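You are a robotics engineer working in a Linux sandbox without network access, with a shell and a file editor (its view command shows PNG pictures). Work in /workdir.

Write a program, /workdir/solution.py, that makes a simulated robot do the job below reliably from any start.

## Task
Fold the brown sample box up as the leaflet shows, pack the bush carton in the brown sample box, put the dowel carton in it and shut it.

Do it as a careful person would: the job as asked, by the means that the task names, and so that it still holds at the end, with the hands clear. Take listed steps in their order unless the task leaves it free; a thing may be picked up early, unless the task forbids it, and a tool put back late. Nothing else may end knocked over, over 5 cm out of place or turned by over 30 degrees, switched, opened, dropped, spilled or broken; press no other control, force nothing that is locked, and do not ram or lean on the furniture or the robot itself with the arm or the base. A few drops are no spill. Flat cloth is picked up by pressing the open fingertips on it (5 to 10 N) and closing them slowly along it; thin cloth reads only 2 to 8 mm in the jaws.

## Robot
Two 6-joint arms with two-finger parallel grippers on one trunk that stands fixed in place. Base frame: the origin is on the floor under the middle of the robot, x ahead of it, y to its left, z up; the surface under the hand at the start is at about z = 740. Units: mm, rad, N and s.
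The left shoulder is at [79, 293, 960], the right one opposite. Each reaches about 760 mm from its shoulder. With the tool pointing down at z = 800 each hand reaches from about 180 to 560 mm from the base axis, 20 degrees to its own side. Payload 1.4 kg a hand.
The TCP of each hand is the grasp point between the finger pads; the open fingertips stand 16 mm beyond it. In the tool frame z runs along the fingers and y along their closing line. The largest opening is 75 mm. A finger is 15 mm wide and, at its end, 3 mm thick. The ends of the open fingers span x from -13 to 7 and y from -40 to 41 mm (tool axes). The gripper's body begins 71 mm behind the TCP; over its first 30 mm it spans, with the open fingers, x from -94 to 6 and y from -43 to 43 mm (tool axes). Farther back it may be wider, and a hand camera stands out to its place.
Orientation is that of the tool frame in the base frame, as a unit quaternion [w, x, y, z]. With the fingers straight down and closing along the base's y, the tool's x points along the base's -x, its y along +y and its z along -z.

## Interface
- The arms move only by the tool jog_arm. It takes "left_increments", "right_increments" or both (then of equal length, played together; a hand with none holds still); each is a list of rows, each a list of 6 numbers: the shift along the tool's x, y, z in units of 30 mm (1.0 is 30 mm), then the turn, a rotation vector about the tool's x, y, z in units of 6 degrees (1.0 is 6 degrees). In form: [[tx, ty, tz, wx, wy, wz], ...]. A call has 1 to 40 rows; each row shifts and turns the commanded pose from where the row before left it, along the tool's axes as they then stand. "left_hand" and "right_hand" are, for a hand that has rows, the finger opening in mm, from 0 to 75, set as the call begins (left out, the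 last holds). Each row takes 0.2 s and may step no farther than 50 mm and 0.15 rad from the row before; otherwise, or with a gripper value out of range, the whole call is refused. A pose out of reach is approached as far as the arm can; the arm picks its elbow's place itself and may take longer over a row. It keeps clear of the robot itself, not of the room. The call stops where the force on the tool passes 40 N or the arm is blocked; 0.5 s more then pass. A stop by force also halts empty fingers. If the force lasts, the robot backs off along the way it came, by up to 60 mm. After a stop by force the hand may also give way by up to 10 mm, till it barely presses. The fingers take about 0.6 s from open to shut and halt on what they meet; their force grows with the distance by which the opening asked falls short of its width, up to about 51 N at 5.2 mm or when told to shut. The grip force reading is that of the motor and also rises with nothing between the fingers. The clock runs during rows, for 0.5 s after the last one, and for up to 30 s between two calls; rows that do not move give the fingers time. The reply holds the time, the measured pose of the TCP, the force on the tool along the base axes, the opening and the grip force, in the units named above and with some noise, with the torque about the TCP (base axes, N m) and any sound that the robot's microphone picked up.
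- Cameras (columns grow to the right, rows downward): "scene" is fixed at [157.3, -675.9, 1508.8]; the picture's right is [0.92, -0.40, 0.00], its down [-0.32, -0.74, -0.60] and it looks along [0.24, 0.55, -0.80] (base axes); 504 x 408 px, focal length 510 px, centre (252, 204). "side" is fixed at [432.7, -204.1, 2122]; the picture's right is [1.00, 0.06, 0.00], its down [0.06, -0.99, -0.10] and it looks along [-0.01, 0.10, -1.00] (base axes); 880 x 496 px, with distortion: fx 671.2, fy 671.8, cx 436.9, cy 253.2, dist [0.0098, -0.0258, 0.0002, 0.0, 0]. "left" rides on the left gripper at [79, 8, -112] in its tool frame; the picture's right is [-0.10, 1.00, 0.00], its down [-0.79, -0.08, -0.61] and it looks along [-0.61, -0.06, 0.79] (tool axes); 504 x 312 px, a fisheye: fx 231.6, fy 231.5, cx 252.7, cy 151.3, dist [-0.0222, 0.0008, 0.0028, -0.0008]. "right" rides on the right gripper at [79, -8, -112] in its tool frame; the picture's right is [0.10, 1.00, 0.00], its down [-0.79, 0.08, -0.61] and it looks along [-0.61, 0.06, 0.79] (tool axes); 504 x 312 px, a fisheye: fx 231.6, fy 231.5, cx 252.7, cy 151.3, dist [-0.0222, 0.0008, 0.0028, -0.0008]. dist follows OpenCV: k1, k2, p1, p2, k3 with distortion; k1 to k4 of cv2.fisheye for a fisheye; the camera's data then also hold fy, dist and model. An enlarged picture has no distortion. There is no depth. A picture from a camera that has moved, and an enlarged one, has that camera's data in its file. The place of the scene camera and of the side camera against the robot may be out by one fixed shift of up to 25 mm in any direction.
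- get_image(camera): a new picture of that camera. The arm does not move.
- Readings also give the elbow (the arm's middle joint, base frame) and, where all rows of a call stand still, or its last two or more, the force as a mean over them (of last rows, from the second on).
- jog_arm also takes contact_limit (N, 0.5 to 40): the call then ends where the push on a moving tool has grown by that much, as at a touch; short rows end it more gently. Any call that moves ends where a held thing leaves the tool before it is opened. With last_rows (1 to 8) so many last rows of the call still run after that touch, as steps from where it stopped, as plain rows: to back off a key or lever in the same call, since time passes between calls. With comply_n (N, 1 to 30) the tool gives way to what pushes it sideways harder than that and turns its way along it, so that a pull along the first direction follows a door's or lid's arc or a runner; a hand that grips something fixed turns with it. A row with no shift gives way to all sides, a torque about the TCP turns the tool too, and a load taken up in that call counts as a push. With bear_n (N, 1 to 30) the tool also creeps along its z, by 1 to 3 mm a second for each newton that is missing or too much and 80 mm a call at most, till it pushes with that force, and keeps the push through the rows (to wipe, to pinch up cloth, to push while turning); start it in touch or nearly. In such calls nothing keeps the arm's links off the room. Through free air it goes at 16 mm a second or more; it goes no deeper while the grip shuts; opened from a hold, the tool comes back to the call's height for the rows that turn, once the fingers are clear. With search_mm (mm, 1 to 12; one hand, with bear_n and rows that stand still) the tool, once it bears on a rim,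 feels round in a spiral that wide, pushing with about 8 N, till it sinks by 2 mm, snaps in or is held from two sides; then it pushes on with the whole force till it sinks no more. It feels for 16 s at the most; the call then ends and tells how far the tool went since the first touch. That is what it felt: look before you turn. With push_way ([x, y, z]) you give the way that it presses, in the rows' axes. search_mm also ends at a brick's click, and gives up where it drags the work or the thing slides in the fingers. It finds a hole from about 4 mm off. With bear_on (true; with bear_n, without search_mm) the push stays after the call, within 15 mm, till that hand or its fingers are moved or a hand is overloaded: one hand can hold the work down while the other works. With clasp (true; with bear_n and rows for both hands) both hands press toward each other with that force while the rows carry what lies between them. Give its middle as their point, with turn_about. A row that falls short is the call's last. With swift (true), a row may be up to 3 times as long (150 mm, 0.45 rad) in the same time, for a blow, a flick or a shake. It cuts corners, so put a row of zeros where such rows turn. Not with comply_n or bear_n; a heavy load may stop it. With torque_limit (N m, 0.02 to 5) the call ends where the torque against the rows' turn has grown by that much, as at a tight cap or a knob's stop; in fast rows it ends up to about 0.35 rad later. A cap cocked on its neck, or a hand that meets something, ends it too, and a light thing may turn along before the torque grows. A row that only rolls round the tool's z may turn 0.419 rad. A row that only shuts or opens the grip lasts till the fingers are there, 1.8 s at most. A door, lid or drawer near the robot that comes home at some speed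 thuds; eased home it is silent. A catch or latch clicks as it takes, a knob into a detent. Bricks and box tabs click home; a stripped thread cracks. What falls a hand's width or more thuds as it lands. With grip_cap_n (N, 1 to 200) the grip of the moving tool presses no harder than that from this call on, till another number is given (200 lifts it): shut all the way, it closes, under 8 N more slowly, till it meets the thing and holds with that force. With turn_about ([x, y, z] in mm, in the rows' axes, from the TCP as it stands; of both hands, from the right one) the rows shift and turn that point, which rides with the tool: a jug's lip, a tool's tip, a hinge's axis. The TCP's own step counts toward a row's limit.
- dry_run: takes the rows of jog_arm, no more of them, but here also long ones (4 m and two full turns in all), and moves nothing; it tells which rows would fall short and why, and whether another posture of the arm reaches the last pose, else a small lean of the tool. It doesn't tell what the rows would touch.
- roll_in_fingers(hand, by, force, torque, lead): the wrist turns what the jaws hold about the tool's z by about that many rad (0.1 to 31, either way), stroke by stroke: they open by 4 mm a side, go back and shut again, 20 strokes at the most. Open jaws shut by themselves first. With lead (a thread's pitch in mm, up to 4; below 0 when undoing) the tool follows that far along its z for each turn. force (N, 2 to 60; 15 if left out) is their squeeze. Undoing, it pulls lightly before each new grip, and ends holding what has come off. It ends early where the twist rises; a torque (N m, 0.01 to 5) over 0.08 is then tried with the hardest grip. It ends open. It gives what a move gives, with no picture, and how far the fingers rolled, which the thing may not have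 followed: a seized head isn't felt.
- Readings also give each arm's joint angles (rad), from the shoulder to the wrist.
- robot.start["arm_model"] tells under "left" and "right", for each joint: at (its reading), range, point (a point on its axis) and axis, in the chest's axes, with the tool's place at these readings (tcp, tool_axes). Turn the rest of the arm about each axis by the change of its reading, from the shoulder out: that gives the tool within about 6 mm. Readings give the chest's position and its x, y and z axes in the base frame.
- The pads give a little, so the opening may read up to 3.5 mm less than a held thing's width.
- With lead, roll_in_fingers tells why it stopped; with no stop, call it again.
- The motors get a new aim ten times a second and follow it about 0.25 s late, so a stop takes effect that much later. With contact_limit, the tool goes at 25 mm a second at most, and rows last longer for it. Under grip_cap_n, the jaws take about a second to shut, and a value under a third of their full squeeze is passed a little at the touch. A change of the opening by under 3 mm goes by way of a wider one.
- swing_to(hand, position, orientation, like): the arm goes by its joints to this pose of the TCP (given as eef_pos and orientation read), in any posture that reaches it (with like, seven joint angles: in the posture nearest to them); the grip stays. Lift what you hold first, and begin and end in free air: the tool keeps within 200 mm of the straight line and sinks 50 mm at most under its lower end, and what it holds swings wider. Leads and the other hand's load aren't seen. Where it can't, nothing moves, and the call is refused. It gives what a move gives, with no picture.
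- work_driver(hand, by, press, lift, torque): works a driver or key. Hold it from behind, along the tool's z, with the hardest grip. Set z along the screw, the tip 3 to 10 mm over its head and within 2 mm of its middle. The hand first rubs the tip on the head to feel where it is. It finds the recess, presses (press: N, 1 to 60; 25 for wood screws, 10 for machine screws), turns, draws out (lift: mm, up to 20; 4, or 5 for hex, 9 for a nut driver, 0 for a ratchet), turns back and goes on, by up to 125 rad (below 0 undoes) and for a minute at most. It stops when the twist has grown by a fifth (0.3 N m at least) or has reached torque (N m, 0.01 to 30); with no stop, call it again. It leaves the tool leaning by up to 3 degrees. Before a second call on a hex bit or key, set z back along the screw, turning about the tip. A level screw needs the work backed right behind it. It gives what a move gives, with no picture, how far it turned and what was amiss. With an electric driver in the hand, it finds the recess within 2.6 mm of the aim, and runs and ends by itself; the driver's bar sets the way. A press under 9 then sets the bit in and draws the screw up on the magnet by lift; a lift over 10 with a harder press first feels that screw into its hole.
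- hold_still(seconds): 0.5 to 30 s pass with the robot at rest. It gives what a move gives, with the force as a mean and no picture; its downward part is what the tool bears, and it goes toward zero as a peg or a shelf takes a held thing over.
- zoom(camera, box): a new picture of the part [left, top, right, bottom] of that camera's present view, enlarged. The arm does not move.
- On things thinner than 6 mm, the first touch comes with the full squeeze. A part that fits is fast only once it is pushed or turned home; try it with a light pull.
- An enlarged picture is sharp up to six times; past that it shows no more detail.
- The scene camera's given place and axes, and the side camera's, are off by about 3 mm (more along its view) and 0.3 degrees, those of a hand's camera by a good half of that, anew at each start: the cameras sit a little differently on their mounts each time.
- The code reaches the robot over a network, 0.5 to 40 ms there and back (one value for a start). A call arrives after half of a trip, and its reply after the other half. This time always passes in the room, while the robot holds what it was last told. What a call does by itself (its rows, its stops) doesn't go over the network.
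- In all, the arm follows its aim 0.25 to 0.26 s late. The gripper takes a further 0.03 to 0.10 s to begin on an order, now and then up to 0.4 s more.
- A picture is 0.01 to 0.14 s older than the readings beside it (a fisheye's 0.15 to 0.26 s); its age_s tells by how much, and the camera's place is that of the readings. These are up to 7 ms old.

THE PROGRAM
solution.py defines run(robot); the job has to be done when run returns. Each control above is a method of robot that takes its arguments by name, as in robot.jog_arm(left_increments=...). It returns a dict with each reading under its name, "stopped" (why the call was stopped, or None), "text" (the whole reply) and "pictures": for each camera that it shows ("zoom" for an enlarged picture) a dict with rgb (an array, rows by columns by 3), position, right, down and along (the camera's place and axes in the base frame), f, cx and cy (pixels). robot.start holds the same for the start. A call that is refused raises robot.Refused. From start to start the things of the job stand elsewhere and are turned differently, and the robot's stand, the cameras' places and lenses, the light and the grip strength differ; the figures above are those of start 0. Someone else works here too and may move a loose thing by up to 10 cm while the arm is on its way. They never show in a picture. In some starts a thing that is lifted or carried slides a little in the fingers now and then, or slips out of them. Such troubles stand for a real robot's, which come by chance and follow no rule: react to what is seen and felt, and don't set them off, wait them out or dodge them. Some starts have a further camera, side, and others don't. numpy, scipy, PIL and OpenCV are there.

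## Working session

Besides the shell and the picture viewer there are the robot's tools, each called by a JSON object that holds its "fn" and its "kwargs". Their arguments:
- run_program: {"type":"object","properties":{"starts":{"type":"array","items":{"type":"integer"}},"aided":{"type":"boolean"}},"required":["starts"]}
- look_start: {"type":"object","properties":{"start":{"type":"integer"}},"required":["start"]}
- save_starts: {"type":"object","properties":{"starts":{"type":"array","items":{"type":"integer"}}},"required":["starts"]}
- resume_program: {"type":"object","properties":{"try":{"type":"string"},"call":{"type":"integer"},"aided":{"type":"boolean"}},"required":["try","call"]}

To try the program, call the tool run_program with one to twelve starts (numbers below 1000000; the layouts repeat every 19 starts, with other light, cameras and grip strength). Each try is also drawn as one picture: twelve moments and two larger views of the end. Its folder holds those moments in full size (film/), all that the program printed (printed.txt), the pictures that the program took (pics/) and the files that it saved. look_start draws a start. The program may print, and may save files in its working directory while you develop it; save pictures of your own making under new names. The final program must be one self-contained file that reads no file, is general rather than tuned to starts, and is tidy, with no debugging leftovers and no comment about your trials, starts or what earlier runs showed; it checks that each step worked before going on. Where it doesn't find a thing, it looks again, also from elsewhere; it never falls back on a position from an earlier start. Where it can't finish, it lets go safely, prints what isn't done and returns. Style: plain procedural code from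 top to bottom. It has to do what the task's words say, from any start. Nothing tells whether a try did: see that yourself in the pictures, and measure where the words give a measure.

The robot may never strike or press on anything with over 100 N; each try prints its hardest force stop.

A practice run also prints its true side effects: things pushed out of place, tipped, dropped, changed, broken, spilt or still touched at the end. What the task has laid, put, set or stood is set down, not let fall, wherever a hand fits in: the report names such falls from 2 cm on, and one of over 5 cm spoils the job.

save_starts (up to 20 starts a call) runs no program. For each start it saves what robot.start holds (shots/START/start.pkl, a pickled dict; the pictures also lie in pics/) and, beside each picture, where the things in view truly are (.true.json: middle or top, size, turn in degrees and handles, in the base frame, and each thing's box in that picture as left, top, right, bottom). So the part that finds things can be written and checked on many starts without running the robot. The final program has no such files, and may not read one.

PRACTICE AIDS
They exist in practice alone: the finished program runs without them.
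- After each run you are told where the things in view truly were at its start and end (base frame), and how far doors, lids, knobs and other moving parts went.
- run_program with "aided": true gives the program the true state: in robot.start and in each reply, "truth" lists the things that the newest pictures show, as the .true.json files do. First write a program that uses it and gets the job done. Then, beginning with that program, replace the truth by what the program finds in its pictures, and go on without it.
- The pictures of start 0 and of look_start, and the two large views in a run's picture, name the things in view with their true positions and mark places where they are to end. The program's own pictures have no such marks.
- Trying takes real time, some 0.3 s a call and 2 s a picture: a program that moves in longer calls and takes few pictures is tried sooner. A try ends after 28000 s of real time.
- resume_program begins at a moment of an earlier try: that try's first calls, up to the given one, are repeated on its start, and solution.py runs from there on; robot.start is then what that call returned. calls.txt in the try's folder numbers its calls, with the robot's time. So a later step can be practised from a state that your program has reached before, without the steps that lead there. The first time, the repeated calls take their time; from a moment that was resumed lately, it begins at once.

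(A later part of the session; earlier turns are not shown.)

```bash
cd /workdir; cat dev/lib.py
```

```text
import numpy as np, cv2, pickle, time
from scipy.optimize import least_squares
from geo import *
from kin import *
import vis0
np.set_printoptions(suppress=True,linewidth=220)
H = ('left', 'right')
class S: pass
SIG = np.r_[[.015] * 3, [.04] * 3, [12] * 3, [.0003, .001, .001, .005, .005, .005], [1.5] * 3, [.003] * 3]
def read_pose(r, h):
    w, x, y, z = r[h + '_orientation']
    return pose(Rot.from_quat([x, y, z, w]).as_matrix(), r[h + '_eef_pos'])
def init(robot, start=None):
    S.robot = robot; S.r = robot.start; S.n = 0; S.log = []; S.hist = {}; S.var = {}
    st = start or robot.start
    S.scene = {k: v for k, v in st['pictures']['scene'].items() if k != 'rgb'}
    S.arm = {h: arm_from(st, h) for h in H}
    S.cmd = {h: read_pose(S.r, h) for h in H}
    S.q = {h: joints(h) for h in H}
    S.cal = {h: np.zeros(21) for h in H}
    S.goal = {h: where(h) for h in H}
    S.push = {h: np.zeros(6) for h in H}
def joints(h):
    return ik(S.arm[h], read_pose(S.r, h), np.array(S.r[h + '_joint angles'])[J6])[0]
def true_pose(h, q, x=None):
    x = S.cal[h] if x is None else x
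    A = S.arm[h]
    return pose(p=x[6:9]) @ fk(A, q + x[:6] + x[9:15] * grav(*fk(A, q)))[0]
def where(h): return true_pose(h, joints(h))
def solve(h, G, q):
    x = S.cal[h]; A = S.arm[h]
    qt, e = ik(A, pose(p=-x[6:9]) @ G, q + x[:6])
    q = qt - x[:6] - x[9:15] * grav(*fk(A, qt - x[:6]))
    return q, e + 200 * np.abs(q - np.clip(q, *A['range'].T)).sum()
def tool(p, z=(0, 0, -1), x=(-1, 0, 0)):
    z = np.array(z, float); z /= np.linalg.norm(z)
    x = np.array(x, float); x -= z * (x @ z); x /= np.linalg.norm(x)
    return pose(np.array([x, np.cross(z, x), z]).T, p)
def at(R, p, tip=(0, 0, 16)):
    return pose(R, np.asarray(p, float) - R @ np.asarray(tip, float))
def facing(az, pitch=0, roll=0):
    """tool x toward azimuth az; pitch>0 leans the top backward (fingertips lead); roll about the tool's x"""
    return rot([0, 0, np.radians(az)]) @ rot([0, -np.radians(pitch), 0]) @ rot([np.radians(roll), 0, 0]) @ np.diag([1., -1, -1])
def between(A, B, t):
    return pose(A[:3, :3] @ rot(rotvec(A[:3, :3].T @ B[:3, :3]) * t), A[:3, 3] + (B[:3, 3] - A[:3, 3]) * t)
def densify(A, path, step, astep):
    out = []
    for B in path:
        n = int(max(1, np.ceil(np.linalg.norm(B[:3, 3] - A[:3, 3]) / step), np.ceil(np.linalg.norm(rotvec(A[:3, :3].T @ B[:3, :3])) / astep)))
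        out += [between(A, B, (k + 1) / n) for k in range(n)]; A = B
    return out
def rows(A, path):
    out = []
    for B in path:
        D = inv(A) @ B
        out.append([float(v) for v in np.r_[D[:3, 3] / 30, np.degrees(rotvec(D[:3, :3])) / 6]]); A = B
    return out
GAIN = np.array([80, 80, 80, 10, 10, 10.])
def push(F, T, tip=(0, 0, 16)):
    """a waypoint: pose T and the wrench about the TCP of force F (world, N) exerted at tip"""
    F = np.asarray(F, float)
    return T, np.r_[F, np.cross(T[:3, :3] @ tip, F) / 1000]
def move(step=25, astep=0.12, still=0, grip={}, opts={}, dry=False, **paths):
    G = {}
    for h, p in paths.items():
        A, wa = S.goal[h], S.push[h]; G[h] = []
        for w in p if isinstance(p, list) else [p]:
            B, wb = w if isinstance(w, tuple) else (w, np.zeros(6))
            seg = densify(A, [B], step, astep)
            m = max(len(seg), int(np.ceil(np.linalg.norm((wb - wa)[:3]) / 2)))
            G[h] += [(between(A, B, k / m), wa + (wb - wa) * k / m) for k in range(1, m + 1)]
            A, wa = B, wb
    n = max(len(p) for p in G.values()) + still
    G = {h: p + [p[-1]] * (n - len(p)) for h, p in G.items()}
    Q = {}; P = {}
    for h in G:
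        q = S.q[h]; Q[h] = []; P[h] = []
        for T, w in G[h]:
            q, e = solve(h, T, q); Q[h].append(q)
            if e > 1: raise RuntimeError(f'UNREACHABLE {h} {T[:3, 3].round()} {q.round(2)} {e:.1f}')
            Jm = jac(*fk(S.arm[h], q)); Jm[:3] /= 1000
            qc = q + Jm.T @ w / GAIN + S.var.get('bias' + h, 0)
            qk = np.clip(qc, S.arm[h]['range'][:, 0] + 0.01, S.arm[h]['range'][:, 1] - 0.01)
            if abs(qk - qc).max() > 0.011: print('push clipped', qc.round(2))
            P[h].append(fk(S.arm[h], qk)[0])
    if getattr(S.robot, 'mock', 0) == 1: clear_check(Q, grip)
    for k in range(0, n, 40):
        a = {h + '_increments': rows(S.cmd[h], p[k:k + 40]) for h, p in P.items()}
        if dry: return S.robot.dry_run(**a)['text']
        a.update({h + '_hand': g for h, g in grip.items()})
        keep(); S.r = S.robot.jog_arm(**a, **opts); S.n += 1
        j = min(n, k + 40) - 1
        for h in P: S.cmd[h], (S.goal[h], S.push[h]), S.q[h] = P[h][j], G[h][j], Q[h][j]
        extra = [l for l in S.r['text'].split('\n') if not l.startswith(('left_', 'right_', 'time_s', 'chest', 'left joints', 'right joints', 'stops so far'))]
        if extra: print('   [%d]' % S.n, extra)
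        if S.r['stopped'] or 'out of reach' in S.r['text']:
            if not S.r['stopped']: raise RuntimeError('short')
            print('STOP', S.n, S.r['stopped'])
            for h in H: S.cmd[h] = read_pose(S.r, h); S.q[h] = joints(h); S.goal[h] = where(h); S.push[h] = np.zeros(6); S.var['bias' + h] = 0
            break
    return S.r
def felt(h):
    """force that the tool exerts, from the servo deflection"""
    q = joints(h); qc = ik(S.arm[h], S.cmd[h], q)[0]
    Jm = jac(*fk(S.arm[h], q))[:3] / 1000
    wgt = 1 / np.array([.5, .5, .5, .08, .08, .08])
    return np.linalg.lstsq(Jm.T * wgt[:, None], GAIN * (qc - q) * wgt, rcond=None)[0]
def snap(cam, box=None, tag=''):
    keep()
    r = S.robot.get_image(camera=cam) if box is None else S.robot.zoom(camera=cam, box=[int(b) for b in box])
    S.n += 1
    p = list(r['pictures'].values())[0]
    S.truth = r.get('truth')
    S.log.append(dict(n=S.n, cam=cam, tag=tag, pic=p, r={k: v for k, v in S.r.items() if k not in ('pictures', 'text')}, cmd=dict(S.cmd), truth=S.truth, tp={h: where(h) for h in H}))
    return p
def save():
    keep(); pickle.dump(S.log, open('log.pkl', 'wb')); pickle.dump(S.hist, open('hist.pkl', 'wb'))
KEEP = ('width', 'cmd', 'q', 'cal', 'goal', 'push', 'scene', 'arm', 'var')
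def keep():
    import copy
    S.width = {h: S.r[h + '_width'] for h in H}
    S.hist[S.n] = {k: (getattr(S, k) if k in ('scene', 'arm') else copy.deepcopy(getattr(S, k))) for k in KEEP}
def resume(robot, run, n):
    import glob
    S.robot = robot; S.r = robot.start; S.n = n; S.log = []
    S.hist = {k: v for k, v in pickle.load(open(glob.glob(f'/workdir/runs/{run:03d}_*')[0] + '/hist.pkl', 'rb')).items() if k <= n}
    for k, v in S.hist[n].items(): setattr(S, k, v)
def wait(t):
    keep(); S.r = S.robot.hold_still(seconds=t); S.n += 1
def box():
    t = {NAMES.get(e['name'][17:], e['name']): e for e in S.r['truth']}
    P = []; Q = []
    for n, p in (('side+', (91.5, 0)), ('side-', (-91.5, 0)), ('front', (0, -76.5)), ('back', (0, 76.5))):
        if n in t: P.append(p); Q.append(t[n]['pivot'][:2])
    if 'lid' in t and abs(t.get('back', {'now': 9})['now']) < 3: P.append((0, 131.7)); Q.append(t['lid']['pivot'][:2])
    P.append((0, 0)); Q.append(t['brown sample box']['centre'][:2])
    P = np.array(P) @ [1, 1j]; Q = np.array(Q) @ [1, 1j]
    y = np.angle(((Q - Q.mean()) * np.conj(P - P.mean())).sum()); c = Q.mean() - P.mean() * np.exp(1j * y)
    ang = S.var.setdefault('ang', {n: 0 for n in PANELS}); S.seen = [n for n in t if 'now' in t[n]]
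    ang.update({n: t[n]['now'] for n in S.seen})
    return flat_pose(c.real, c.imag, y), dict(ang)
def rep(tag):
    B, a = box(); b = truth_state(S.r['truth'])[1]
    print(S.n, tag, B[:2, 3].round(1), round(np.degrees(np.arctan2(B[1, 0], B[0, 0])) % 360, 1), *([f'z{b[2]} tilt{b[4]}'] if b[2] > 742 or b[4] > 1 else []), ' '.join(f'{k}:{v:.0f}' + '?' * (k not in S.seen) for k, v in a.items() if abs(v - S.var.setdefault('told', {}).get(k, 0)) > .9 and not S.var['told'].update({k: v})), 'w', S.r['left_width'], S.r['right_width'])
NAMES = {'right side': 'side+', 'left side': 'side-', 'right front ear': 'fear+', 'left front ear': 'fear-', 'right back ear': 'bear+', 'left back ear': 'bear-', 'front wall': 'front', 'wall top': 'top', 'inner wall': 'inner', 'back wall': 'back', 'lid': 'lid', 'right lid wing': 'wing+', 'left lid wing': 'wing-', 'lid flap': 'flap'}
def truth_state(truth):
    ang = {NAMES[t['name'][17:]]: t['now'] for t in truth if t['name'][17:] in NAMES}
    b = [t for t in truth if t['name'] == 'brown sample box']
    return ang, (b[0]['centre'] + [b[0]['yaw'], b[0]['tilt']] if b else None)
def look(tag, p=None, w=260, cam='scene'):
    box = None
    if p is not None:
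        sc = S.scene; Pc = apply(inv(cam_pose(sc)), p); u = pixels(sc, Pc); a = w / 2 * sc['f'] / Pc[2]
        box = [max(0, u[0] - a), max(0, u[1] - a * .8), min(504, u[0] + a), min(408, u[1] + a * .8)]
    snap(cam, box, tag)
    ang, b = truth_state(S.truth or [])
    print(S.n, tag, 'picture')
def pose_error(A, B):
    D = inv(A) @ B
    return np.r_[D[:3, 3], rotvec(D[:3, :3])]
def eye(h, q, X, x): return true_pose(h, q, x) @ X @ pose(rot(x[18:]), x[15:18])
def fit_cal(h, obs):
    def res(y):
        return np.concatenate([W @ pose_error(C, eye(h, q, X, y * SIG)) for q, X, C, W in obs] + [y])
    s = least_squares(res, np.zeros(21), loss='soft_l1', f_scale=2)
    S.cal[h] = s.x * SIG
    print(h, 'cal rms', s.fun[:-21].std().round(2), (S.cal[h] * np.where(SIG < 1, 57.3, 1)).round(2))

def spheres(h, q, w):
    x = S.cal[h]; T, p, a = fk(S.arm[h], q + x[:6]); T = pose(p=x[6:9]) @ T; p = p + x[6:9]
    L = []; line = lambda a, b, n: np.linspace(np.array(a, float), np.array(b, float), n)
    for s in (1, -1):
        y = s * (w / 2 + 3)
        L += [('finger', apply(T, (u * (-4 - .93 * d) * .9, y + s * .14 * d, 11 - d)), 5 + .1 * d) for d in (0, 15, 30, 50, 72) for u in (0, .5, 1)]
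    L += [('body', apply(T, (x, y, -86)), 16) for x in (-79, -56, -32, -9) for y in (-28, 0, 28)]
    L += [('motor', apply(T, (-44.7, 0, z)), 32) for z in (-125, -145, -165)]
    e = 8 if h == 'left' else -8
    L += [('stalk', apply(T, v), 8) for v in line((-10, 0, -128), (79, e, -118), 8)] + [('camera', apply(T, (84, e, -118)), 20)]
    L += [('wrist', v, 42) for v in line(p[4], p[3], 4)] + [('forearm', v, 34) for v in line(p[3], p[2], 9)] + [('upper', v, 40) for v in line(p[2], p[1], 6)]
    return [l[0] for l in L], np.array([l[1] for l in L]), np.array([l[2] for l in L])
def clearance(q, w):
    (na, pa, ra), (nb, pb, rb) = (spheres(h, q[h], w[h]) for h in H)
    D = np.linalg.norm(pa[:, None] - pb[None], axis=2) - ra[:, None] - rb[None]
    i, j = np.unravel_index(D.argmin(), D.shape)
    return D[i, j], na[i], nb[j]
def clear_check(Q, grip):
    w = {h: grip.get(h, S.r[h + '_width']) for h in H}; n = len(list(Q.values())[0])
    c = min((*clearance({h: Q[h][k] if h in Q else S.q[h] for h in H}, w), k) for k in range(n))
    if c[0] < 35: print('  CLEAR', S.n + 1, round(c[0]), c[1:], n)
    for h in Q:
        m = min((min(np.minimum(q - S.arm[h]['range'][:, 0], S.arm[h]['range'][:, 1] - q)), k) for k, q in enumerate(Q[h]))
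        if m[0] < 0.08: print('  JOINT', S.n + 1, h, Q[h][m[1]].round(2))
        b = []
        for q in Q[h]:
            na, p, r = spheres(h, q, w[h]); k = (p[:, 2] - r < 870) & (p[:, 2] + r > 790) & np.array([v != 'upper' for v in na])
            if k.any(): b.append((p[k, 0] - r[k]).min())
        if b and min(b) < 200: print('  BODY', S.n + 1, h, round(min(b)))
def margin(h, path, w=20, why=False):
    """how comfortably the arm runs through these poses: below 0 it can't"""
    o = H[h == 'left']; q = S.q[h].copy(); q6 = None; lo, hi = S.arm[h]['range'].T; m = []
    for T in path:
        T, wr = T if isinstance(T, tuple) else (T, np.zeros(6))
        q, e = solve(h, T, q)
        if e > 1: q, e = solve(h, T, q)
        if e > 1 or (q6 is not None and abs(q[5] - q6) > 2.6): return (-99, 'reach') if why else -99
        q6 = q[5]
        Jm = jac(*fk(S.arm[h], q)); Jm[:3] /= 1000
        qc = q + Jm.T @ wr / GAIN
        na, p, r = spheres(h, qc, w)
        k = (p[:, 2] - r < 870) & (p[:, 2] + r > 790) & np.array([v != 'upper' for v in na])
        d = np.minimum(np.minimum(q, qc) - lo, hi - np.maximum(q, qc))
        m += [(round(d.min() * 200 - 10), 'joint%d' % d.argmin()), (round(np.min((p[:, 0] - r)[k], initial=999) - 195), 'body'), (round(clearance({h: q, o: S.q[o]}, {h: w, o: S.r[o + '_width']})[0] - 28), 'other')]
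    return min(m) if why else min(m)[0]
def choose(h, make, variants, want=15):
    best = None
    for v in variants:
        m = margin(h, make(*v), why=True)
        if best is None or m[0] > best[0][0]: best = m, v
        if m[0] > want: break
    print('choose', h, best)
    return best[1]

def transit(h, G, grip=None, opts={}):
    """to pose G by the joints, never lower than the lower end"""
    q0 = S.q[h]; q1 = solve(h, G, q0)[0]; q1, e = solve(h, G, q1); A = S.goal[h]
    n = int(np.ceil(max(abs(q1 - q0).max() / 0.1, 1))); path = []
    for k in range(1, n):
        T = true_pose(h, q0 + (q1 - q0) * k / n)
        T[2, 3] = max(T[2, 3], A[2, 3] + (G[2, 3] - A[2, 3]) * k / n)
        path.append(T)
    return move(**{h: path + [G]}, step=40, astep=0.145, grip={} if grip is None else {h: grip}, opts=opts)
def panel_points(B, ang, step=4):
    F = panel_frames(ang); out = {}
    for n, (_, _, _, poly) in PANELS.items():
        poly = np.array(poly, float); lo, hi = poly.min(0), poly.max(0)
        g = np.stack(np.meshgrid(*[np.arange(a, b, step) for a, b in zip(lo, hi)]), -1).reshape(-1, 2)
        e = np.concatenate([np.linspace(a, b, int(np.linalg.norm(b - a) / 2) + 2) for a, b in zip(poly, np.roll(poly, -1, 0))])
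        g = np.r_[g[vis0.inside(poly, g)], e]
        out[n] = apply(B @ F[n], np.c_[g, np.full(len(g), 1.5)])
    return out
def gaps(h, T, w, P):
    x, y, z = apply(inv(T), P).T; d = 16 - z; ay = abs(y) - w / 2
    fin = np.max([x - 7, (-8 - .93 * d - x) * .73, -ay, (ay - 3 - .29 * np.minimum(d, 71)) * .96, -d, d - 88], 0)
    body = np.max([x - 6, -94 - x, abs(y) - 43, z + 71, -101 - z], 0)
    motor = np.max([np.hypot(x + 44.7, y) - 32, z + 101, -200 - z], 0)
    e = 8 if h == 'left' else -8
    cam = np.sqrt((x - 84) ** 2 + (y - e) ** 2 + (z + 118) ** 2) - 20
    stalk = np.max([np.hypot(y - e / 2, z + 123) - 8, x - 79, -10 - x], 0)
    return dict(root=np.where(d > 30, fin, 99), tip=np.where(d <= 30, fin, 99), body=body, motor=motor, cam=cam, stalk=stalk)
def touch(h, T, w, B, ang, lim=6, skip=()):
    T = T[0] if isinstance(T, tuple) else T
    PP = panel_points(B, ang); g = np.mgrid[-150:151:5, -150:151:5].reshape(2, -1).T
    PP['table'] = np.c_[g + T[:2, 3], np.full(len(g), 738.5)]
    return [f'{n}/{k}:{v.min() - 1.5:.0f}' for n, P in PP.items() if n not in skip for k, v in gaps(h, T, w, P).items() if v.min() - 1.5 < lim and not (k == 'tip' and n == 'table')]

def trim(h, gain=1):
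    S.var['bias' + h] = S.var.get('bias' + h, 0) + gain * (S.q[h] - joints(h))
```

```bash
cd /workdir; cat dev/ops.py
```

```text
from lib import *
PARK={'left':tool((280,330,930)),'right':tool((280,-380,930))}
UP=np.array([0,0,1.])
def crease(B,n,along=0,ang={}):
    par,pt,ax,_=PANELS[n]
    R=np.array([[-ax[1],ax[0],0],[-ax[0],-ax[1],0],[0,0,1.]]).T
    return B@panel_frames(ang)[par]@pose(R,(*pt,0))@pose(p=(0,along,0))
def home_az(h,p): return np.degrees(np.arctan2(*(S.arm[h]['point'][0]-p)[1::-1]))
def lean(h,p,tilt,daz=0):
    a=home_az(h,p)
    return at(facing(a,-tilt)@rot([0,0,-np.radians(daz)]),p)
def raised(T,d): return pose(p=(0,0,d))@T
def tip(h): return apply(where(h),(0,0,16))
def rolled(r,s): return rot([0,-np.radians(r),0])@facing(90*s)
def drag(B,G,pts,N=8):
    def T(h,B): 
        p=apply(B,(*pts[h],2));return lean(h,p,20)
    move(**{h:raised(T(h,B),50) for h in pts},grip={h:0 for h in pts})
    move(**{h:[raised(T(h,B),5),push((0,0,-N),T(h,B))] for h in pts},step=12)
    off={h:tip(h)-apply(B,(*pts[h],2)) for h in pts}
    for k in range(3):
        P={}
        for h in pts:
            d=(apply(G,(*pts[h],2))+off[h]-tip(h))*[1,1,0];L=np.linalg.norm(d)
            P[h]=(d/max(L,6)*.4*N-N*UP,L)
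        print('err',[P[h][1].round(1) for h in pts])
        if max(P[h][1] for h in pts)<4: break
        n=int(max(P[h][1] for h in pts)/12)+2
        move(**{h:[push(P[h][0],T(h,between(B,G,j/n))) for j in range(1,n+1)] for h in pts},step=50);B=G
        rep('drag')
    move(**{h:[push((0,0,-3),T(h,G)),raised(T(h,G),15),raised(T(h,G),60)] for h in pts});rep('up')
def calibrate(h,B):
    obs=[]
    c=B[:3,3]+[0,60 if h=='left' else -60,0]
    for dx,dy,z,daz,pitch,roll in ((0,0,130,0,-10,0),(-40,60,90,60,-15,0),(-40,-60,90,-60,-15,0),(0,60,60,-70,10,20),(0,-60,60,70,10,-20),(-60,0,150,0,10,0),(20,0,60,0,-35,0),(0,80,80,0,-10,25),(0,-30,80,0,-10,-25)):
        p=c+[dx,dy,z]
        T=pose(facing(home_az(h,p)+daz,pitch,roll),p)
        if solve(h,T,S.q[h])[1]>1: print('skip',dx,dy);continue
        move(**{h:T},still=1)
        pic=snap(h);C0=cam_pose(pic)
        C,n,m,cov,_=vis0.fit_cam(pic,C0,B)
        cov=cov*0.5**2+np.diag([.4]*3+[.002]*3)**2
        obs.append((joints(h),inv(read_pose(S.r,h))@C0,C,np.linalg.cholesky(np.linalg.inv(cov)).T))
    move(**{h:PARK[h]})
    fit_cal(h,obs);S.goal[h]=true_pose(h,S.q[h])
def hold(h,p,N=14,tilt=25,daz=0):
    T=lean(h,p,tilt,daz)
    move(**{h:raised(T,90)},grip={h:0})
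    move(**{h:[raised(T,8),push((0,0,-N),T)]},step=20)
def unhold(h,d=90):
    T=S.goal[h];move(**{h:[raised(T,4),raised(T,d)]})
def arc(r,th,out=0):
    t=np.radians(th);return np.array([r*np.cos(t)+out*np.sin(t),0,1.5+r*np.sin(t)-out*np.cos(t)])
FREE={'grip_cap_n':200}
def grip_of(h): return S.r[h+'_gripper_force']
def W(h): return S.r[h+'_width']
def ways(alongs,tops): return [(t,p,a,s) for t in tops for p in (0,15,25,-15,35) for a in alongs for s in (1,-1)]
def tell(h,n,t,C,s):
    T=inv(C)@where(h);i,o=apply(T,(0,-s*W(h)/2,16))[::2],apply(T,(0,s*W(h)/2,16))[::2];y=s*T[:3,1]
    print(S.n,t,'in',i.round(1),'out',o.round(1),'roll %.1f'%np.degrees(np.arctan2(y[2],y[0])),'w',W(h),'G',grip_of(h),'F',round(np.linalg.norm(S.r[h+'_force'])),'th',box()[1][n])
def lift_pass(h,n,alongs,width,dwell=3,variants=None):
    B,ang=box();th0=ang[n]
    def path(top,pitch,along,s):
        C=crease(B,n,along,ang)
        return [jaw(C,s,pitch,top,50,0,0,7),jaw(C,s,pitch,0,63,0,75),jaw(C,s,pitch,0,63,0,0,14),jaw(C,s,pitch,25,50,0,0,11)]
    top,pitch,along,s=choose(h,path,variants or ways(alongs,(42,)),8)
    C=crease(B,n,along,ang);span=width*np.cos(np.radians(th0))
    def A(*v,**k): return jaw(C,s,pitch,*v,**k)
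    def inner(): return apply(inv(C)@where(h),(0,-s*W(h)/2,16))
    def say(t): tell(h,n,t,C,s)
    if th0<24:
        w=span+8;r0=-np.degrees(3/(span-3))
        transit(h,A(0,w,-2,75)[0],w,FREE)
        move(**{h:[A(r0,w,-2,8),A(r0,w,-2,1,13,f=.2)]},step=15);say('both')
        z=inner()[2]+.5;w=span-2
        for k in range(4):
            move(**{h:A(r0,w,span/2+1-w/2,z,13,f=.2)},grip={h:w},still=1);say('grip')
            if grip_of(h)>3 and inner()[0]>.5: break
            w-=3.2
        a=np.clip(inner()[0],0,7)
        move(**{h:A(4,W(h),a,z+1,16)},astep=.06);say('four')
        for r,N,g in ((11,16,99),(22,14,11),(32,12,8),(top,10,6)):
            if grip_of(h)<g: w-=3.2;a+=1
            move(**{h:A(r,w+2,a,z+2,N)},astep=.06,grip={h:w});say('lifted')
    else:
        w=span+14
        transit(h,A(0,w,-5,75)[0],w,FREE)
        move(**{h:[A(0,w,-5,6),A(0,w,-5,2.5,10)]},step=12)
        move(**{h:A(0,w-10,-5,2.5,11)},grip={h:0},opts={'grip_cap_n':5},still=6);say('close')
        w=W(h)
        if w>12: move(**{h:[A(r,w-r/12,-3,2.5,N) for r,N in ((20,10),(top,7))]},astep=.06);say('rolled')
    wait(dwell)
    move(**{h:A(top,70,0,2.5,4)},grip={h:70},still=1,opts=FREE)
    move(**{h:[A(top,70,0,8),A(top*.7,70,-8,20),A(0,70,-12,80)]});rep('let go')
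def over_pass(h,n,alongs,width,overs,dwell=7,carry=None):
    B,ang=box();span=width*np.cos(np.radians(ang[n]))
    def M(C,s,pitch,r,d,N=0,x=0):
        p=arc(d,90+r);return jaw(C,s,pitch,r,0,p[0]+x,p[2],N)
    def path(top,pitch,along,s):
        C=crease(B,n,along,ang);return [M(C,s,pitch,top,17,6),M(C,s,pitch,0,80,0,span/2),M(C,s,pitch,0,15,2),M(C,s,pitch,25,16,3)]
    top,pitch,along,s=choose(h,path,ways(alongs,overs),5)
    C=crease(B,n,along,ang)
    def A(*v,**k): return M(C,s,pitch,*v,**k)
    transit(h,A(0,80,x=span/2+1)[0],span+22,FREE)
    move(**{h:A(0,15,x=span/2+1)},step=15)
    move(**{h:A(0,15,2)},grip={h:0},opts={'grip_cap_n':15},step=5,still=4);tell(h,n,'pinch',C,s)
    move(**{h:[A(min(25,top),16,3),A(top,17,6)]},astep=.08);tell(h,n,'over',C,s)
    wait(dwell)
    move(**{h:A(-3,16,1)},astep=.1)
    if carry is not None:
        C=carry@inv(B)@C
        move(**{h:A(0,17)},step=12,astep=.04,still=1);rep('carried')
    move(**{h:A(-3,16)},grip={h:45},still=2,opts=FREE)
    move(**{h:A(0,85)});rep('let go')
def crease_it(h,n,alongs,width,target,overs,carry=None):
    for k in range(6):
        a=box()[1][n]
        if a>target: return
        if a<40: lift_pass(h,n,alongs,width)
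        else: over_pass(h,n,alongs,width,overs,carry=carry)
        if getattr(S.robot,'mock',0)==1: S.robot.ang[n]=30 if a<24 else 47 if a<40 else 88;S.r=S.robot.read()
def ear(h,n,over=140,dwell=7,depth=24,side=85):
    B,ang=box();sn='side'+n[-1];sx=1 if n[-1]=='+' else -1;sy=1 if n[0]=='b' else -1
    e0=ang[n];s0=ang[sn];rest=.63*(over-10)+2
    def E(v,e,sg=side,up=0):
        flip,pitch=v
        F=B@panel_frames({sn:sg,n:e})[n]
        R=rot([sy*np.radians(max(0,20-e)),0,0])@rot([0,0,sx*sy*np.radians(pitch)])@tool((0,0,0),(-sx,0,0),(0,sy*flip,0))[:3,:3]
        return raised(F@at(R,(sx*(144.8-depth),sy*(73.3+(45 if flip>0 else 42)),1.5)),up)
    v=choose(h,lambda *v:[E(v,e0,s0,depth+40)]+[E(v,e) for e in np.linspace(e0,over,6)],[(-1,0),(1,20),(-1,15),(1,30),(-1,-15),(1,10),(-1,30),(1,40)])
    transit(h,E(v,e0,s0,depth+40),36,FREE)
    move(**{h:E(v,e0,s0)},step=20)
    move(**{h:E(v,e0)},grip={h:4},still=1)
    move(**{h:[E(v,e) for e in np.linspace(e0+10,over,10)]},astep=.12);rep(n)
    wait(dwell)
    move(**{h:[E(v,e) for e in np.linspace(over-10,rest,5)]})
    move(**{h:E(v,rest)},grip={h:20},opts={'grip_cap_n':200},still=1)
    move(**{h:E(v,rest,side,depth+40)});rep('off')
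def jaw(C,s,pitch,r,w,a,z,N=0,f=1):
    tx=5 if pitch>0 else -8 if pitch<0 else 0
    return push((0,0,-N),C@at(rolled(r,s)@rot([0,-np.radians(pitch),0]),(a,0,z),(tx,-s*w/2,16)),(tx,-s*w/2*f,16))
def pick_pass(h,n,alongs,width):
    B,ang=box()
    def path(top,pitch,along,s):
        C=crease(B,n,along,ang)
        return [jaw(C,s,pitch,0,63,0,75),jaw(C,s,pitch,0,63,0,0,14),jaw(C,s,pitch,25,50,0,0,10),jaw(C,s,pitch,top,50,0,0,7)]
    return choose(h,path,[(t,p,a,s) for t in (55,50,45) for p in (0,15,25,-15) for a in alongs for s in (1,-1)],8)
def carton(name):
    t=[e for e in S.r['truth'] if e['name']==name][0]
    return flat_pose(*t['centre'][:2],np.radians(t['yaw']))
def shift_carton(h,A,G,lift=40):
    def T(F,flip,pitch,z): return F@at(facing(90-90*flip,pitch),(0,0,z))
    v=choose(h,lambda *v:[T(F,*v,z) for F in (A,G) for z in (5,lift+30)],[(f,p) for p in (0,15,-15,30,-30) for f in (1,-1)])
    move(**{h:T(A,*v,70)},grip={h:75},opts={'grip_cap_n':200})
    move(**{h:T(A,*v,5)},step=20)
    move(**{h:T(A,*v,5)},grip={h:43},still=3);print('held',S.r[h+'_width'],S.r[h+'_gripper_force'])
    move(**{h:[T(A,*v,lift),raised(T(G,*v,lift),A[2,3]-G[2,3])]})
    move(**{h:T(G,*v,5)},step=15)
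    move(**{h:T(G,*v,5)},grip={h:66},still=1)
    move(**{h:T(G,*v,lift+30)})
def front_roll(h,o,pitch=-22,along=48):
    B,ang=box();C=crease(B,'front',along);s=1
    def P(r,w,a,z,N=0): return jaw(C,s,pitch,r,w,a,z,N)
    def Q(z,N): return push((0,0,-N),P(0,10,-8.5,z)[0],(-90,0,-71))
    def say(t): rep(str(t)+str(apply(inv(C)@where(h),(-8,-s*S.r[h+'_width']/2,16))[::2].round())+f" F{np.linalg.norm(S.r[h+'_force']):.0f} G{S.r[h+'_gripper_force']:.0f}")
    move(**{h:P(-35,0,140,70)},grip={h:0})
    D=B@at(facing(90,-42),(0,45,2))
    move(**{o:raised(D,90)},grip={o:0})
    move(**{o:[raised(D,6),push((0,0,-14),D)]},step=20)
    move(**{h:[P(*p) for p in ((-35,0,135,6),(-35,0,95,6),(-35,0,80,35),(-25,0,50,72),(-20,0,10,88),(-15,0,-25,82),(-8,0,-40,70))]},step=12);say('swept')
    move(**{h:P(-4,72,-44,68)},grip={h:72},step=10);say('open')
    move(**{h:P(0,72,-46,42)},step=8);say('down')
    move(**{h:P(0,50,-46,40)},grip={h:50},step=4);say('gather')
    move(**{h:P(0,50,-45,30,4)},step=8,still=1);say('down')
    for w in (34,30):
        move(**{h:P(0,10,-8.5,14,3)},grip={h:0},step=8,still=4);say('shut')
        move(**{h:P(0,w,-w+3,12,2)},grip={h:w},step=8,still=2);say(w)
    move(**{h:P(0,10,-8.5,12,2)},grip={h:0},step=8,still=4);say('shut')
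    move(**{h:Q(10,0)},grip={h:11},still=1);say('loose')
    for N in (6,12,17):
        move(**{h:Q(9,N)},still=2);say(N)
    wait(4);say('wait')
    move(**{h:Q(12,0)},grip={h:16},still=2);say('loose')
    move(**{h:P(0,60,-45,14)},grip={h:60},still=2);say('open')
    move(**{h:P(-15,60,-45,90)});rep('up')
    unhold(o)
def flatten(h,n,alongs,width,th,dwell=7):
    B,ang=box();a=-width-8
    def path(top,pitch,along,s):
        C=crease(B,n,along,ang);return [jaw(C,s,pitch,8,75,a,80),jaw(C,s,pitch,8,75,a,2,12),jaw(C,s,pitch,top,60,a,2,12)]
    top,pitch,along,s=choose(h,path,ways(alongs,(30,)),8)
    C=crease(B,n,along,ang)
    def A(*v,**k): return jaw(C,s,pitch,*v,**k)
    def O(r,w,x,z,N): return jaw(C,s,pitch,r,-w,x,z,N)
    def say(t): tell(h,n,t,C,s)
    transit(h,A(6,75,a+12,80)[0],75,FREE)
    move(**{h:[A(6,75,a+12,30),A(8,75,a,10),A(8,75,a,2,12)]},step=15);say('anchor')
    move(**{h:A(30,75,a,2,12)},astep=.08);say('roll')
    for w in (65,55,45,35,25):
        move(**{h:A(30,w,a-3,2,12)},grip={h:w});say('close')
    z=3+28*np.tan(np.radians(180-th))
    move(**{h:O(15,45,-28,max(z,14),0)},grip={h:45},astep=.08);say('open')
    move(**{h:O(-2,45,-28,z-2,8*(z<6))},astep=.08,still=1);say('flat')
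    wait(dwell);say('wait')
    move(**{h:[O(0,45,-20,25,0),O(0,45,10,30,0),O(0,45,15,80,0)]});rep('let go')
def stick(B,y,z,pitch,x=0,F=(0,0,0)):
    """fingertips' leading corner at (x,y,z) of the box frame, camera toward the box's front"""
    return push(B[:3,:3]@np.array(F,float),B@at(rot([0,0,np.pi/2])@rolled(-pitch,-1),(x,y,z),(0,3,16)))
def wall_grip(B,pitch,along=0,up=0): return B@at(facing(0,pitch),(along,-73,30+up))
def grab_front(o,along=0):
    B,ang=box()
    pitch,=choose(o,lambda p:[wall_grip(B,p,along,u) for u in (0,70)],[(-10,),(-20,),(-30,)])
    transit(o,wall_grip(B,pitch,along,70),45,FREE)
    move(**{o:wall_grip(B,pitch,along)},step=15)
    move(**{o:wall_grip(B,pitch,along)},grip={o:0},opts={'grip_cap_n':20},still=4);rep('grabbed')
def let_go(o,w=45,d=70):
    T=S.goal[o];move(**{o:T},grip={o:w},opts=FREE,still=1);move(**{o:raised(T,d)})
def sweep_flap(h):
    B,ang=box();Y=274.8
    transit(h,stick(B,Y+60,70,30)[0],0,FREE)
    move(**{h:[stick(B,Y+a,z,p) for a,z,p in ((55,14,35),(25,22,35),(0,34,25),(-2,34,25))]},step=10,still=1);rep('swept')
    wait(7);rep('wait')
    move(**{h:[stick(B,Y+a,z,p) for a,z,p in ((40,30,35),(60,70,45))]});rep('let go')
def lid_point(back,lid,u,v=0):
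    F=panel_frames({'back':back,'lid':lid})['lid']
    return apply(F,(0,131.7+u,v))
def raise_lid(h,o,tilt=12):
    B,ang=box();T=S.goal[o]
    move(**{o:B@turn((1,0,0),(0,-78,0),np.radians(tilt))@inv(B)@T,h:stick(B,335,70,45)},astep=.05);rep('tilted')
    move(**{h:[stick(B,320,20,45),stick(B,250,20,45)]},step=20)
    move(**{o:raised(T,-2)},astep=.05);rep('under')
def push_lid(h,steps,pitch=35,u=115,F=(0,0,0)):
    B,ang=box()
    move(**{h:[stick(B,*lid_point(b,l,u)[1:],pitch,F=F) for b,l in steps]},step=15)

def fork(B,r,w,y,z,F=(0,0,0),which=1,x=0):
    """camera toward the box's +x; leaning r to the front; which=1: the front finger's tip at (y,z)"""
    t=(0,which*w/2,16)
    return push(B[:3,:3]@np.array(F,float),B@at(rot([0,0,-np.pi/2])@rolled(-r,1),(x,y,z),t),t)
def flap_point(lid,flap,d,back=90):
    return apply(panel_frames({'back':back,'lid':lid,'flap':flap})['flap'],(0,274.8+d,0))[1:]
def bend_pass(h,n,variants,width,target,dwell=3):
    B,ang=box();t0=np.radians(ang[n]);span=width*np.cos(t0)+1.5*np.sin(t0);a=-min(26,75-span-8)
    def path(top,pitch,along,s):
        C=crease(B,n,along,ang)
        return [jaw(C,s,pitch,top,30,a,0,12),jaw(C,s,pitch,0,75,a,75),jaw(C,s,pitch,0,75,a,0,14),jaw(C,s,pitch,25,60,a,0,14)]
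    top,pitch,along,s=choose(h,path,variants,8)
    C=crease(B,n,along,ang)
    def A(*v,**k): return jaw(C,s,pitch,*v,**k)
    def inner(): return apply(inv(C)@where(h),(0,-s*W(h)/2,16))
    def say(t): tell(h,n,t,C,s)
    transit(h,A(0,75,a,75)[0],75,FREE)
    move(**{h:[A(0,75,a,8),A(0,75,a,1,14)]},step=15);say('down')
    z=inner()[2]+.5;w=span-a-1
    for k in range(4):
        move(**{h:A(0,w,a,z,14)},grip={h:w},still=1);say('grip')
        if grip_of(h)>3: break
        w-=3.2
    w=W(h)-1;w0=w
    def end(r): return w0-(span-a)+width*np.cos(np.radians(target-r))-(a+3)*np.cos(np.radians(r))
    for r in np.linspace(0,top,7)[1:]:
        w-=3.5
        move(**{h:A(r,w+1,a,z+1,15)},astep=.06,grip={h:w});say('roll')
        if w<end(r)+2: break
    top=r
    while w>end(top)+2.5:
        w=min(w-3.2,max(end(top),w-9))
        move(**{h:A(top,w,a,z+1,15)},grip={h:w});say('close')
    wait(dwell);say('wait')
    move(**{h:A(top,75,a,z+1,4)},grip={h:75},still=1)
    move(**{h:[A(top,75,a,8),A(top*.5,75,a-5,20),A(0,75,a-8,80)]});rep('let go')
def tuck(h,o):
    def say(t):
        B1,a=box();p=apply(inv(B1)@where(o),(0,W(o)/2,16))[1:];q=apply(inv(B1)@where(h),(0,0,16))[1:]
        rep(f'{t} L{p.round()} F{felt(o).round()} R{q.round()}')
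    B,ang=box()
    move(left=[fork(B,50,30,-150,60),fork(B,25,45,-140,170)],right=stick(B,*lid_point(90,55,85)[1:],45));say('away')
    B,ang=box();f0=ang['flap']
    y,z=flap_point(55,f0,25)
    move(left=fork(B,25,45,y-3,z+15),grip={o:45})
    move(left=fork(B,25,45,*flap_point(57,f0+7,25),F=(0,0,-1.5)),step=8);say('on flap')
    move(right=stick(B,70,150,45))
    B,ang=box()
    transit(h,fork(B,-18,0,95,90)[0])
    move(right=fork(B,-18,0,84,14),step=15,still=1)
    move(right=[fork(B,-18,0,81,6),fork(B,-18,0,81,1,F=(0,0,-14))],step=5);say('stop')
    B=B@pose(p=(0,apply(inv(B)@where(h),(0,0,16))[1]-80,0))
    def go(l,f,N):
        p=flap_point(l,f,25);r=np.array([76.5,56.7])-p;r/=np.linalg.norm(r)
        move(left=fork(B,25,45,*p,F=(0,N*r[0]+r[1],N*r[1]-r[0])),step=8);trim(o,.8);say(f'{l},{f} {p.round()}')
    for l,f,N in ((58,f0+8,1),(59,70,3),(60,82,5),(61,94,6.5),(62,105,7.5),(64,105,7.5),(67,105,7.5),(70,105,7.5),(73,105,7.5),(76,103,7)): go(l,f,N)
    look('in');S.var['B']=B
def lid_up(h,o):
    grab_front(o)
    transit(h,stick(box()[0],335,90,45)[0],0)
    raise_lid(h,o)
    push_lid(h,[(t,0) for t in (25,35,45)],45,u=125)
    push_lid(h,[(t,0) for t in (55,65,75)],45)
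    push_lid(h,[(85,0),(90,5)],40)
    push_lid(h,[(90,12)],35);rep('lid12')
    B,ang=box()
    move(left=fork(B,0,30,-78,32),grip={o:30},opts=FREE,still=1)
    move(left=[fork(B,20,30,-78,48),fork(B,50,30,-78,50)],astep=.08);rep('rolled')
    for l,p in ((25,35),(40,30),(55,25)):
        push_lid(h,[(90,l)],p,u=100)
    rep('lid55')
```

```bash
cd /workdir; cat dev/vis0.py dev/mock.py dev/viz.py dev/show.py dev/m.py dev/sheet.py; for r in 026 036 037 046; do echo "=== $r"; cat runs/${r}_*/solution.py; done
```

```text
import numpy as np,cv2
from geo import *
def brown(rgb):
    im=cv2.GaussianBlur(rgb.astype('f4'),(0,0),0.7)
    return (im[...,0]-im[...,2])/(im.sum(-1)+12), im.mean(-1)
def inside(poly,P):
    poly=np.asarray(poly,float);a=poly;b=np.roll(poly,-1,0)
    x,y=P[...,0,None],P[...,1,None]
    c=((a[:,1]>y)!=(b[:,1]>y))&(x<(b[:,0]-a[:,0])*(y-a[:,1])/(b[:,1]-a[:,1]+1e-12)+a[:,0])
    return c.sum(-1)%2==1
def flat_edges(step=4):
    P=[];N=[]
    for n,(_,_,_,poly) in PANELS.items():
        poly=np.array(poly,float)
        for a,b in zip(poly,np.roll(poly,-1,0)):
            L=np.linalg.norm(b-a)
            if L<6: continue
            t=(b-a)/L;nn=np.array([t[1],-t[0]])
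            for s in np.arange(3,L-2.9,step):
                p=a+t*s
                if any(inside(q[3],p+nn*d) for q in PANELS.values() for d in (1,5)): continue
                P.append(p);N.append(nn)
    return np.array(P),np.array(N)
EP,EN=flat_edges()
def sample(im,u): return cv2.remap(im,u[...,0].astype('f4'),u[...,1].astype('f4'),cv2.INTER_LINEAR,borderMode=cv2.BORDER_CONSTANT,borderValue=np.nan)
def find_edges(pic,M,rng,BL):
    # M: box->camera
    b,l=BL
    eye=inv(M)[:3,3]
    P=np.c_[EP,np.where(((eye[:2]-EP)*EN).sum(1)>0,0.5,3.)]
    T=np.c_[-EN[:,1],EN[:,0],0*EN[:,0]]
    u=pixels(pic,apply(M,P));t=pixels(pic,apply(M,P+T))-u;o=pixels(pic,apply(M,P+np.c_[EN,0*EN[:,0]]))-u
    n=np.c_[t[:,1],-t[:,0]];n/=np.linalg.norm(n,axis=1)[:,None];n*=np.sign((n*o).sum(1))[:,None]
    s=np.arange(-rng-4,rng+4.01,0.5)
    U=u[:,None]+n[:,None]*s[:,None]
    pb=sample(b,U);pl=sample(l,U)
    g=pb[:,6:-10]-pb[:,10:-6]
    ok=(pb[:,:-16]>0.09)&(pb[:,16:]<0.06)&(pl[:,16:]>0.75*pl[:,:-16])
    g=np.nan_to_num(np.where(ok,g,0))
    k=g.argmax(1);i=np.arange(len(k));good=(g[i,k]>0.04)&(k>0)&(k<g.shape[1]-1)
    k=np.clip(k,1,g.shape[1]-2)
    d=(g[i,k-1]-g[i,k+1])/(2*(g[i,k-1]-2*g[i,k]+g[i,k+1])-1e-9)
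    off=s[8:-8][k]+np.clip(d,-1,1)*0.5
    return P[good],(u+n*off[:,None])[good],n[good]
def fit_cam(pic,C,B):
    from scipy.optimize import least_squares
    BL=brown(pic['rgb']);x=np.zeros(6)
    f=lambda x:C@pose(rot(x[3:]),x[:3])
    for rng in (25,15,8,4,3):
        P,u,n=find_edges(pic,inv(f(x))@B,rng,BL)
        res=lambda x:np.r_[((pixels(pic,apply(inv(f(x))@B,P))-u)*n).sum(1),x[:3]/10]
        s=least_squares(res,x,loss='soft_l1',f_scale=rng/10,x_scale=[1,1,1,.005,.005,.005]);x=s.x
    cov=np.linalg.inv(s.jac.T@s.jac)
    return f(x),len(P),np.median(abs(s.fun)),cov,(P,u,n)
import sys,glob,re,os,runpy
sys.path.insert(0,'/workdir/dev')
import lib
from lib import *
import sheet
src=open('/workdir/solution.py').read()
m=re.search(r'resume\(robot, ?(\d+), ?(\d+)\)',src)
st=sheet.load(0)
class Mock:
    mock=1
    def __init__(s):
        s.B=flat_pose(*np.load('/workdir/dev/true_poses.npy')[0]);s.ang={}
        s.T={h:read_pose(st,h) for h in H};s.w={h:75 for h in H};s.q={h:np.array(st[h+'_joint angles'])[J6] for h in H};s.A={h:arm_from(st,h) for h in H}
        if m:
            hs=pickle.load(open(glob.glob(f'/workdir/runs/{int(m[1]):03d}_*')[0]+'/hist.pkl','rb'))[int(m[2])]
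            s.T=dict(hs['cmd']);s.q=dict(hs['q']);s.w=dict(hs.get('width',s.w));s.ang=dict(hs['var'].get('ang',{}));s.A=hs['arm']
        if len(sys.argv)>1: v=eval(sys.argv[1]);s.B=flat_pose(v[0],v[1],np.radians(v[2]))
        if len(sys.argv)>2: s.ang.update(eval(sys.argv[2]))
        s.start={**st,**s.read()}
    def read(s):
        r={'stopped':None,'text':'time_s','pictures':{'x':st['pictures']['scene']},'time_s':0}
        for h in H:
            x,y,z,w=Rot.from_matrix(s.T[h][:3,:3]).as_quat()
            s.q[h]=ik(s.A[h],s.T[h],s.q[h])[0]
            r.update({h+'_eef_pos':s.T[h][:3,3],h+'_orientation':[w,x,y,z],h+'_width':s.w[h],h+'_gripper_force':0,h+'_joint angles':np.insert(s.q[h],2,0),h+'_force':[0,0,0]})
        inv_n={v:k for k,v in NAMES.items()}
        r['truth']=[dict(name='brown sample box',centre=list(s.B[:3,3]),yaw=0,tilt=0)]+[dict(name='brown sample box '+inv_n[n],now=s.ang.get(n,0),pivot=apply(s.B,(*PANELS[n][1],1))) for n in inv_n]
        r['truth']+=[dict(name='bush carton',centre=[469,204,748],yaw=14),dict(name='dowel carton',centre=[366,298,748],yaw=-1)]
        return r
    def jog_arm(s,**k):
        for h in H:
            for v in k.get(h+'_increments',[]):
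                v=np.array(v)
                if np.linalg.norm(v[:3])*30>50 or np.linalg.norm(v[3:])*np.radians(6)>.15: print('  ROW TOO LONG',S.n+1,v.round(2))
                s.T[h]=s.T[h]@pose(rot(np.radians(v[3:]*6)),v[:3]*30);s.q[h]=ik(s.A[h],s.T[h],s.q[h],4)[0]
            s.w[h]=k.get(h+'_hand',s.w[h])
            assert 0<=s.w[h]<=75
        return s.read()
    def __getattr__(s,n): return lambda **k:s.read()
os.chdir('/tmp')
lib.rep=lambda *a:None
runpy.run_path('/workdir/solution.py')['run'](Mock())
print('mock done')
import numpy as np,cv2,pickle
from geo import *
def draw_box(im,pic,C,B,ang={},col=(0,255,0),sc=1):
    F=panel_frames(ang)
    for n,(_,_,_,poly) in PANELS.items():
        P=np.array([(x,y,3.) for x,y in poly+poly[:1]])
        P=np.concatenate([np.linspace(a,b,8) for a,b in zip(P[:-1],P[1:])])
        u=(pixels(pic,apply(inv(C)@B@F[n],P))+0.5)*sc-0.5
        cv2.polylines(im,[np.round(np.clip(u,-5e3,5e3)*16).astype(np.int32)],False,col,1,cv2.LINE_AA,4)
def bgr(pic,sc=1,gain=1.4):
    im=cv2.convertScaleAbs(pic['rgb'][:,:,::-1],alpha=gain)
    return cv2.resize(im,None,fx=sc,fy=sc,interpolation=cv2.INTER_CUBIC if sc>1 else cv2.INTER_AREA) if sc!=1 else im.copy()
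def label(im,t):
    cv2.putText(im,str(t),(3,14),0,0.5,(0,0,255),1,cv2.LINE_AA); return im
def grid(ims,n,out='/workdir/dev/v/a.png'):
    H=max(i.shape[0] for i in ims);W=max(i.shape[1] for i in ims)
    ims=[cv2.copyMakeBorder(i,0,H-i.shape[0],0,W-i.shape[1],0) for i in ims]
    while len(ims)%n: ims.append(np.zeros_like(ims[0]))
    cv2.imwrite(out,np.vstack([np.hstack(ims[k:k+n]) for k in range(0,len(ims),n)]))
import sys,glob
from viz import *
run=sorted(glob.glob('/workdir/runs/*'))[-1] if sys.argv[1]=='-' else glob.glob(f'/workdir/runs/{sys.argv[1]}*')[0]
L=pickle.load(open(run+'/log.pkl','rb'))
n=int(sys.argv[2]);sc=float(sys.argv[3])
if len(sys.argv)>4: L=eval('L['+sys.argv[4]+']')
def g(p): return 170/max(np.percentile(p['rgb'],90),60)
grid([label(bgr(e['pic'],sc,g(e['pic'])),f"{e['n']} {e['tag']}") for e in L],n)
import sys,cv2,numpy as np
# usage: m.py out ncols scale files...
out=sys.argv[1];n=int(sys.argv[2]);sc=float(sys.argv[3])
ims=[]
for f in sys.argv[4:]:
    im=cv2.imread(f)
    if sc!=1: im=cv2.resize(im,None,fx=sc,fy=sc,interpolation=cv2.INTER_CUBIC if sc>1 else cv2.INTER_AREA)
    cv2.putText(im,f.split('/')[-1][:-4],(3,13),0,0.45,(0,0,255),1)
    ims.append(im)
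H=max(i.shape[0] for i in ims);W=max(i.shape[1] for i in ims)
ims=[cv2.copyMakeBorder(i,0,H-i.shape[0],0,W-i.shape[1],0) for i in ims]
while len(ims)%n: ims.append(np.zeros_like(ims[0]))
cv2.imwrite(out,np.vstack([np.hstack(ims[k:k+n]) for k in range(0,len(ims),n)]))
import pickle,sys,numpy as np,cv2
def load(i): return pickle.load(open(f'/workdir/shots/{i}/start.pkl','rb'))
if __name__=='__main__':
    for cam,n in (('scene',4),('side',3)):
        ims=[]
        for i in range(19):
            s=load(i)
            if cam in s['pictures']:
                im=s['pictures'][cam]['rgb'][:,:,::-1].copy()
                cv2.putText(im,str(i),(5,25),0,0.9,(0,0,255),2)
                ims.append(im)
        print(cam,[im.shape for im in ims])
        H=max(i.shape[0] for i in ims);W=max(i.shape[1] for i in ims)
        ims=[cv2.copyMakeBorder(i,0,H-i.shape[0],0,W-i.shape[1],0) for i in ims]
        while len(ims)%n: ims.append(np.zeros_like(ims[0]))
        cv2.imwrite(f'/workdir/dev/v/all_{cam}.png',np.vstack([np.hstack(ims[k:k+n]) for k in range(0,len(ims),n)]))
=== 026
import sys; sys.path.insert(0,'/workdir/dev')
from ops import *
def run(robot):
  try:
    init(robot)
    move(left=PARK['left'])
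    S.cal=pickle.load(open('/workdir/dev/cal_0.pkl','rb'));S.goal={h:where(h) for h in H}
    B,_=box();rep('start')
    drag(B,flat_pose(340,-40,np.pi),{'left':(0,-110),'right':(0,170)})
    move(**PARK)
    B,_=box()
    for h in H: calibrate(h,B)
    look('cal',B[:3,3],600)
    lift('right',crease(box()[0],'side+',50),55.3,1,42)
    lift('right',crease(box()[0],'side-',-20),55.3,-1,50)
    move(**PARK)
    look('end',B[:3,3],500)
  finally: save()
=== 036
import sys; sys.path.insert(0,'/workdir/dev')
from ops import *
def run(robot):
  try:
    resume(robot,26,45)
    crease_it('right','side-',-30,55.3,-1,carry=flat_pose(395,-20,np.radians(173)))
    crease_it('right','side+',40,55.3,1,top=53,over=55,pitch=25,carry=flat_pose(395,-20,np.radians(173)))
    move(right=raised(S.goal['right'],40))
    hold('left',apply(box()[0],(0,-115,2)),12)
    ear('right','bear+',10);ear('right','bear-',20)
    unhold('left')
    hold('right',apply(box()[0],(0,115,2)),12)
    ear('left','fear+',10);ear('left','fear-',20)
    unhold('right')
    move(**PARK)
    look('end',box()[0][:3,3],500)
  finally: save()
=== 037
import sys; sys.path.insert(0,'/workdir/dev')
from ops import *
def run(robot):
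  try:
    resume(robot,36,106)
    move(right=raised(S.goal['right'],40))
    hold('left',apply(box()[0],(0,-170,2)),12,35)
    ear('right','bear+');ear('right','bear-')
    unhold('left')
    hold('right',apply(box()[0],(0,220,2)),12,25)
    ear('left','fear+');ear('left','fear-')
    unhold('right')
    move(**PARK)
    look('end',box()[0][:3,3],400)
  finally: save()
=== 046
import sys; sys.path.insert(0,'/workdir/dev')
from ops import *
def run(robot):
  try:
    resume(robot,45,191)
    h='left';o='right';pitch=-22
    B,ang=box();C=crease(B,'front',48);s=1
    def P(r,w,a,z,N=0): return jaw(C,s,pitch,r,w,a,z,N)
    def Q(z,N,r=0): return push((0,0,-N),P(r,10,-8.5,z)[0],(-90,0,-71))
    def say(t):
        a=box()[1];print(S.n,t,apply(inv(C)@where(h),(-8,-s*S.r[h+'_width']/2,16))[::2].round(),f"F{np.linalg.norm(S.r[h+'_force']):.0f} G{S.r[h+'_gripper_force']:.0f} w{S.r[h+'_width']}",[a[n] for n in ('side+','front','top','inner')])
    move(**{h:Q(15,0)},grip={h:7.5},still=3);say('loose')
    for N in (10,20):
        move(**{h:Q(15,N)},still=2);say(N)
    wait(3);say('wait')
    for r in (4,-3,6,-3,0):
        move(**{h:Q(15,20,r)},still=2,astep=.05);say(f'roll{r}')
    move(**{h:Q(15,0)},grip={h:16},still=2);say('loose')
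    move(**{h:P(0,40,-25,14)},grip={h:40},still=2);say('open')
  finally: save()
```

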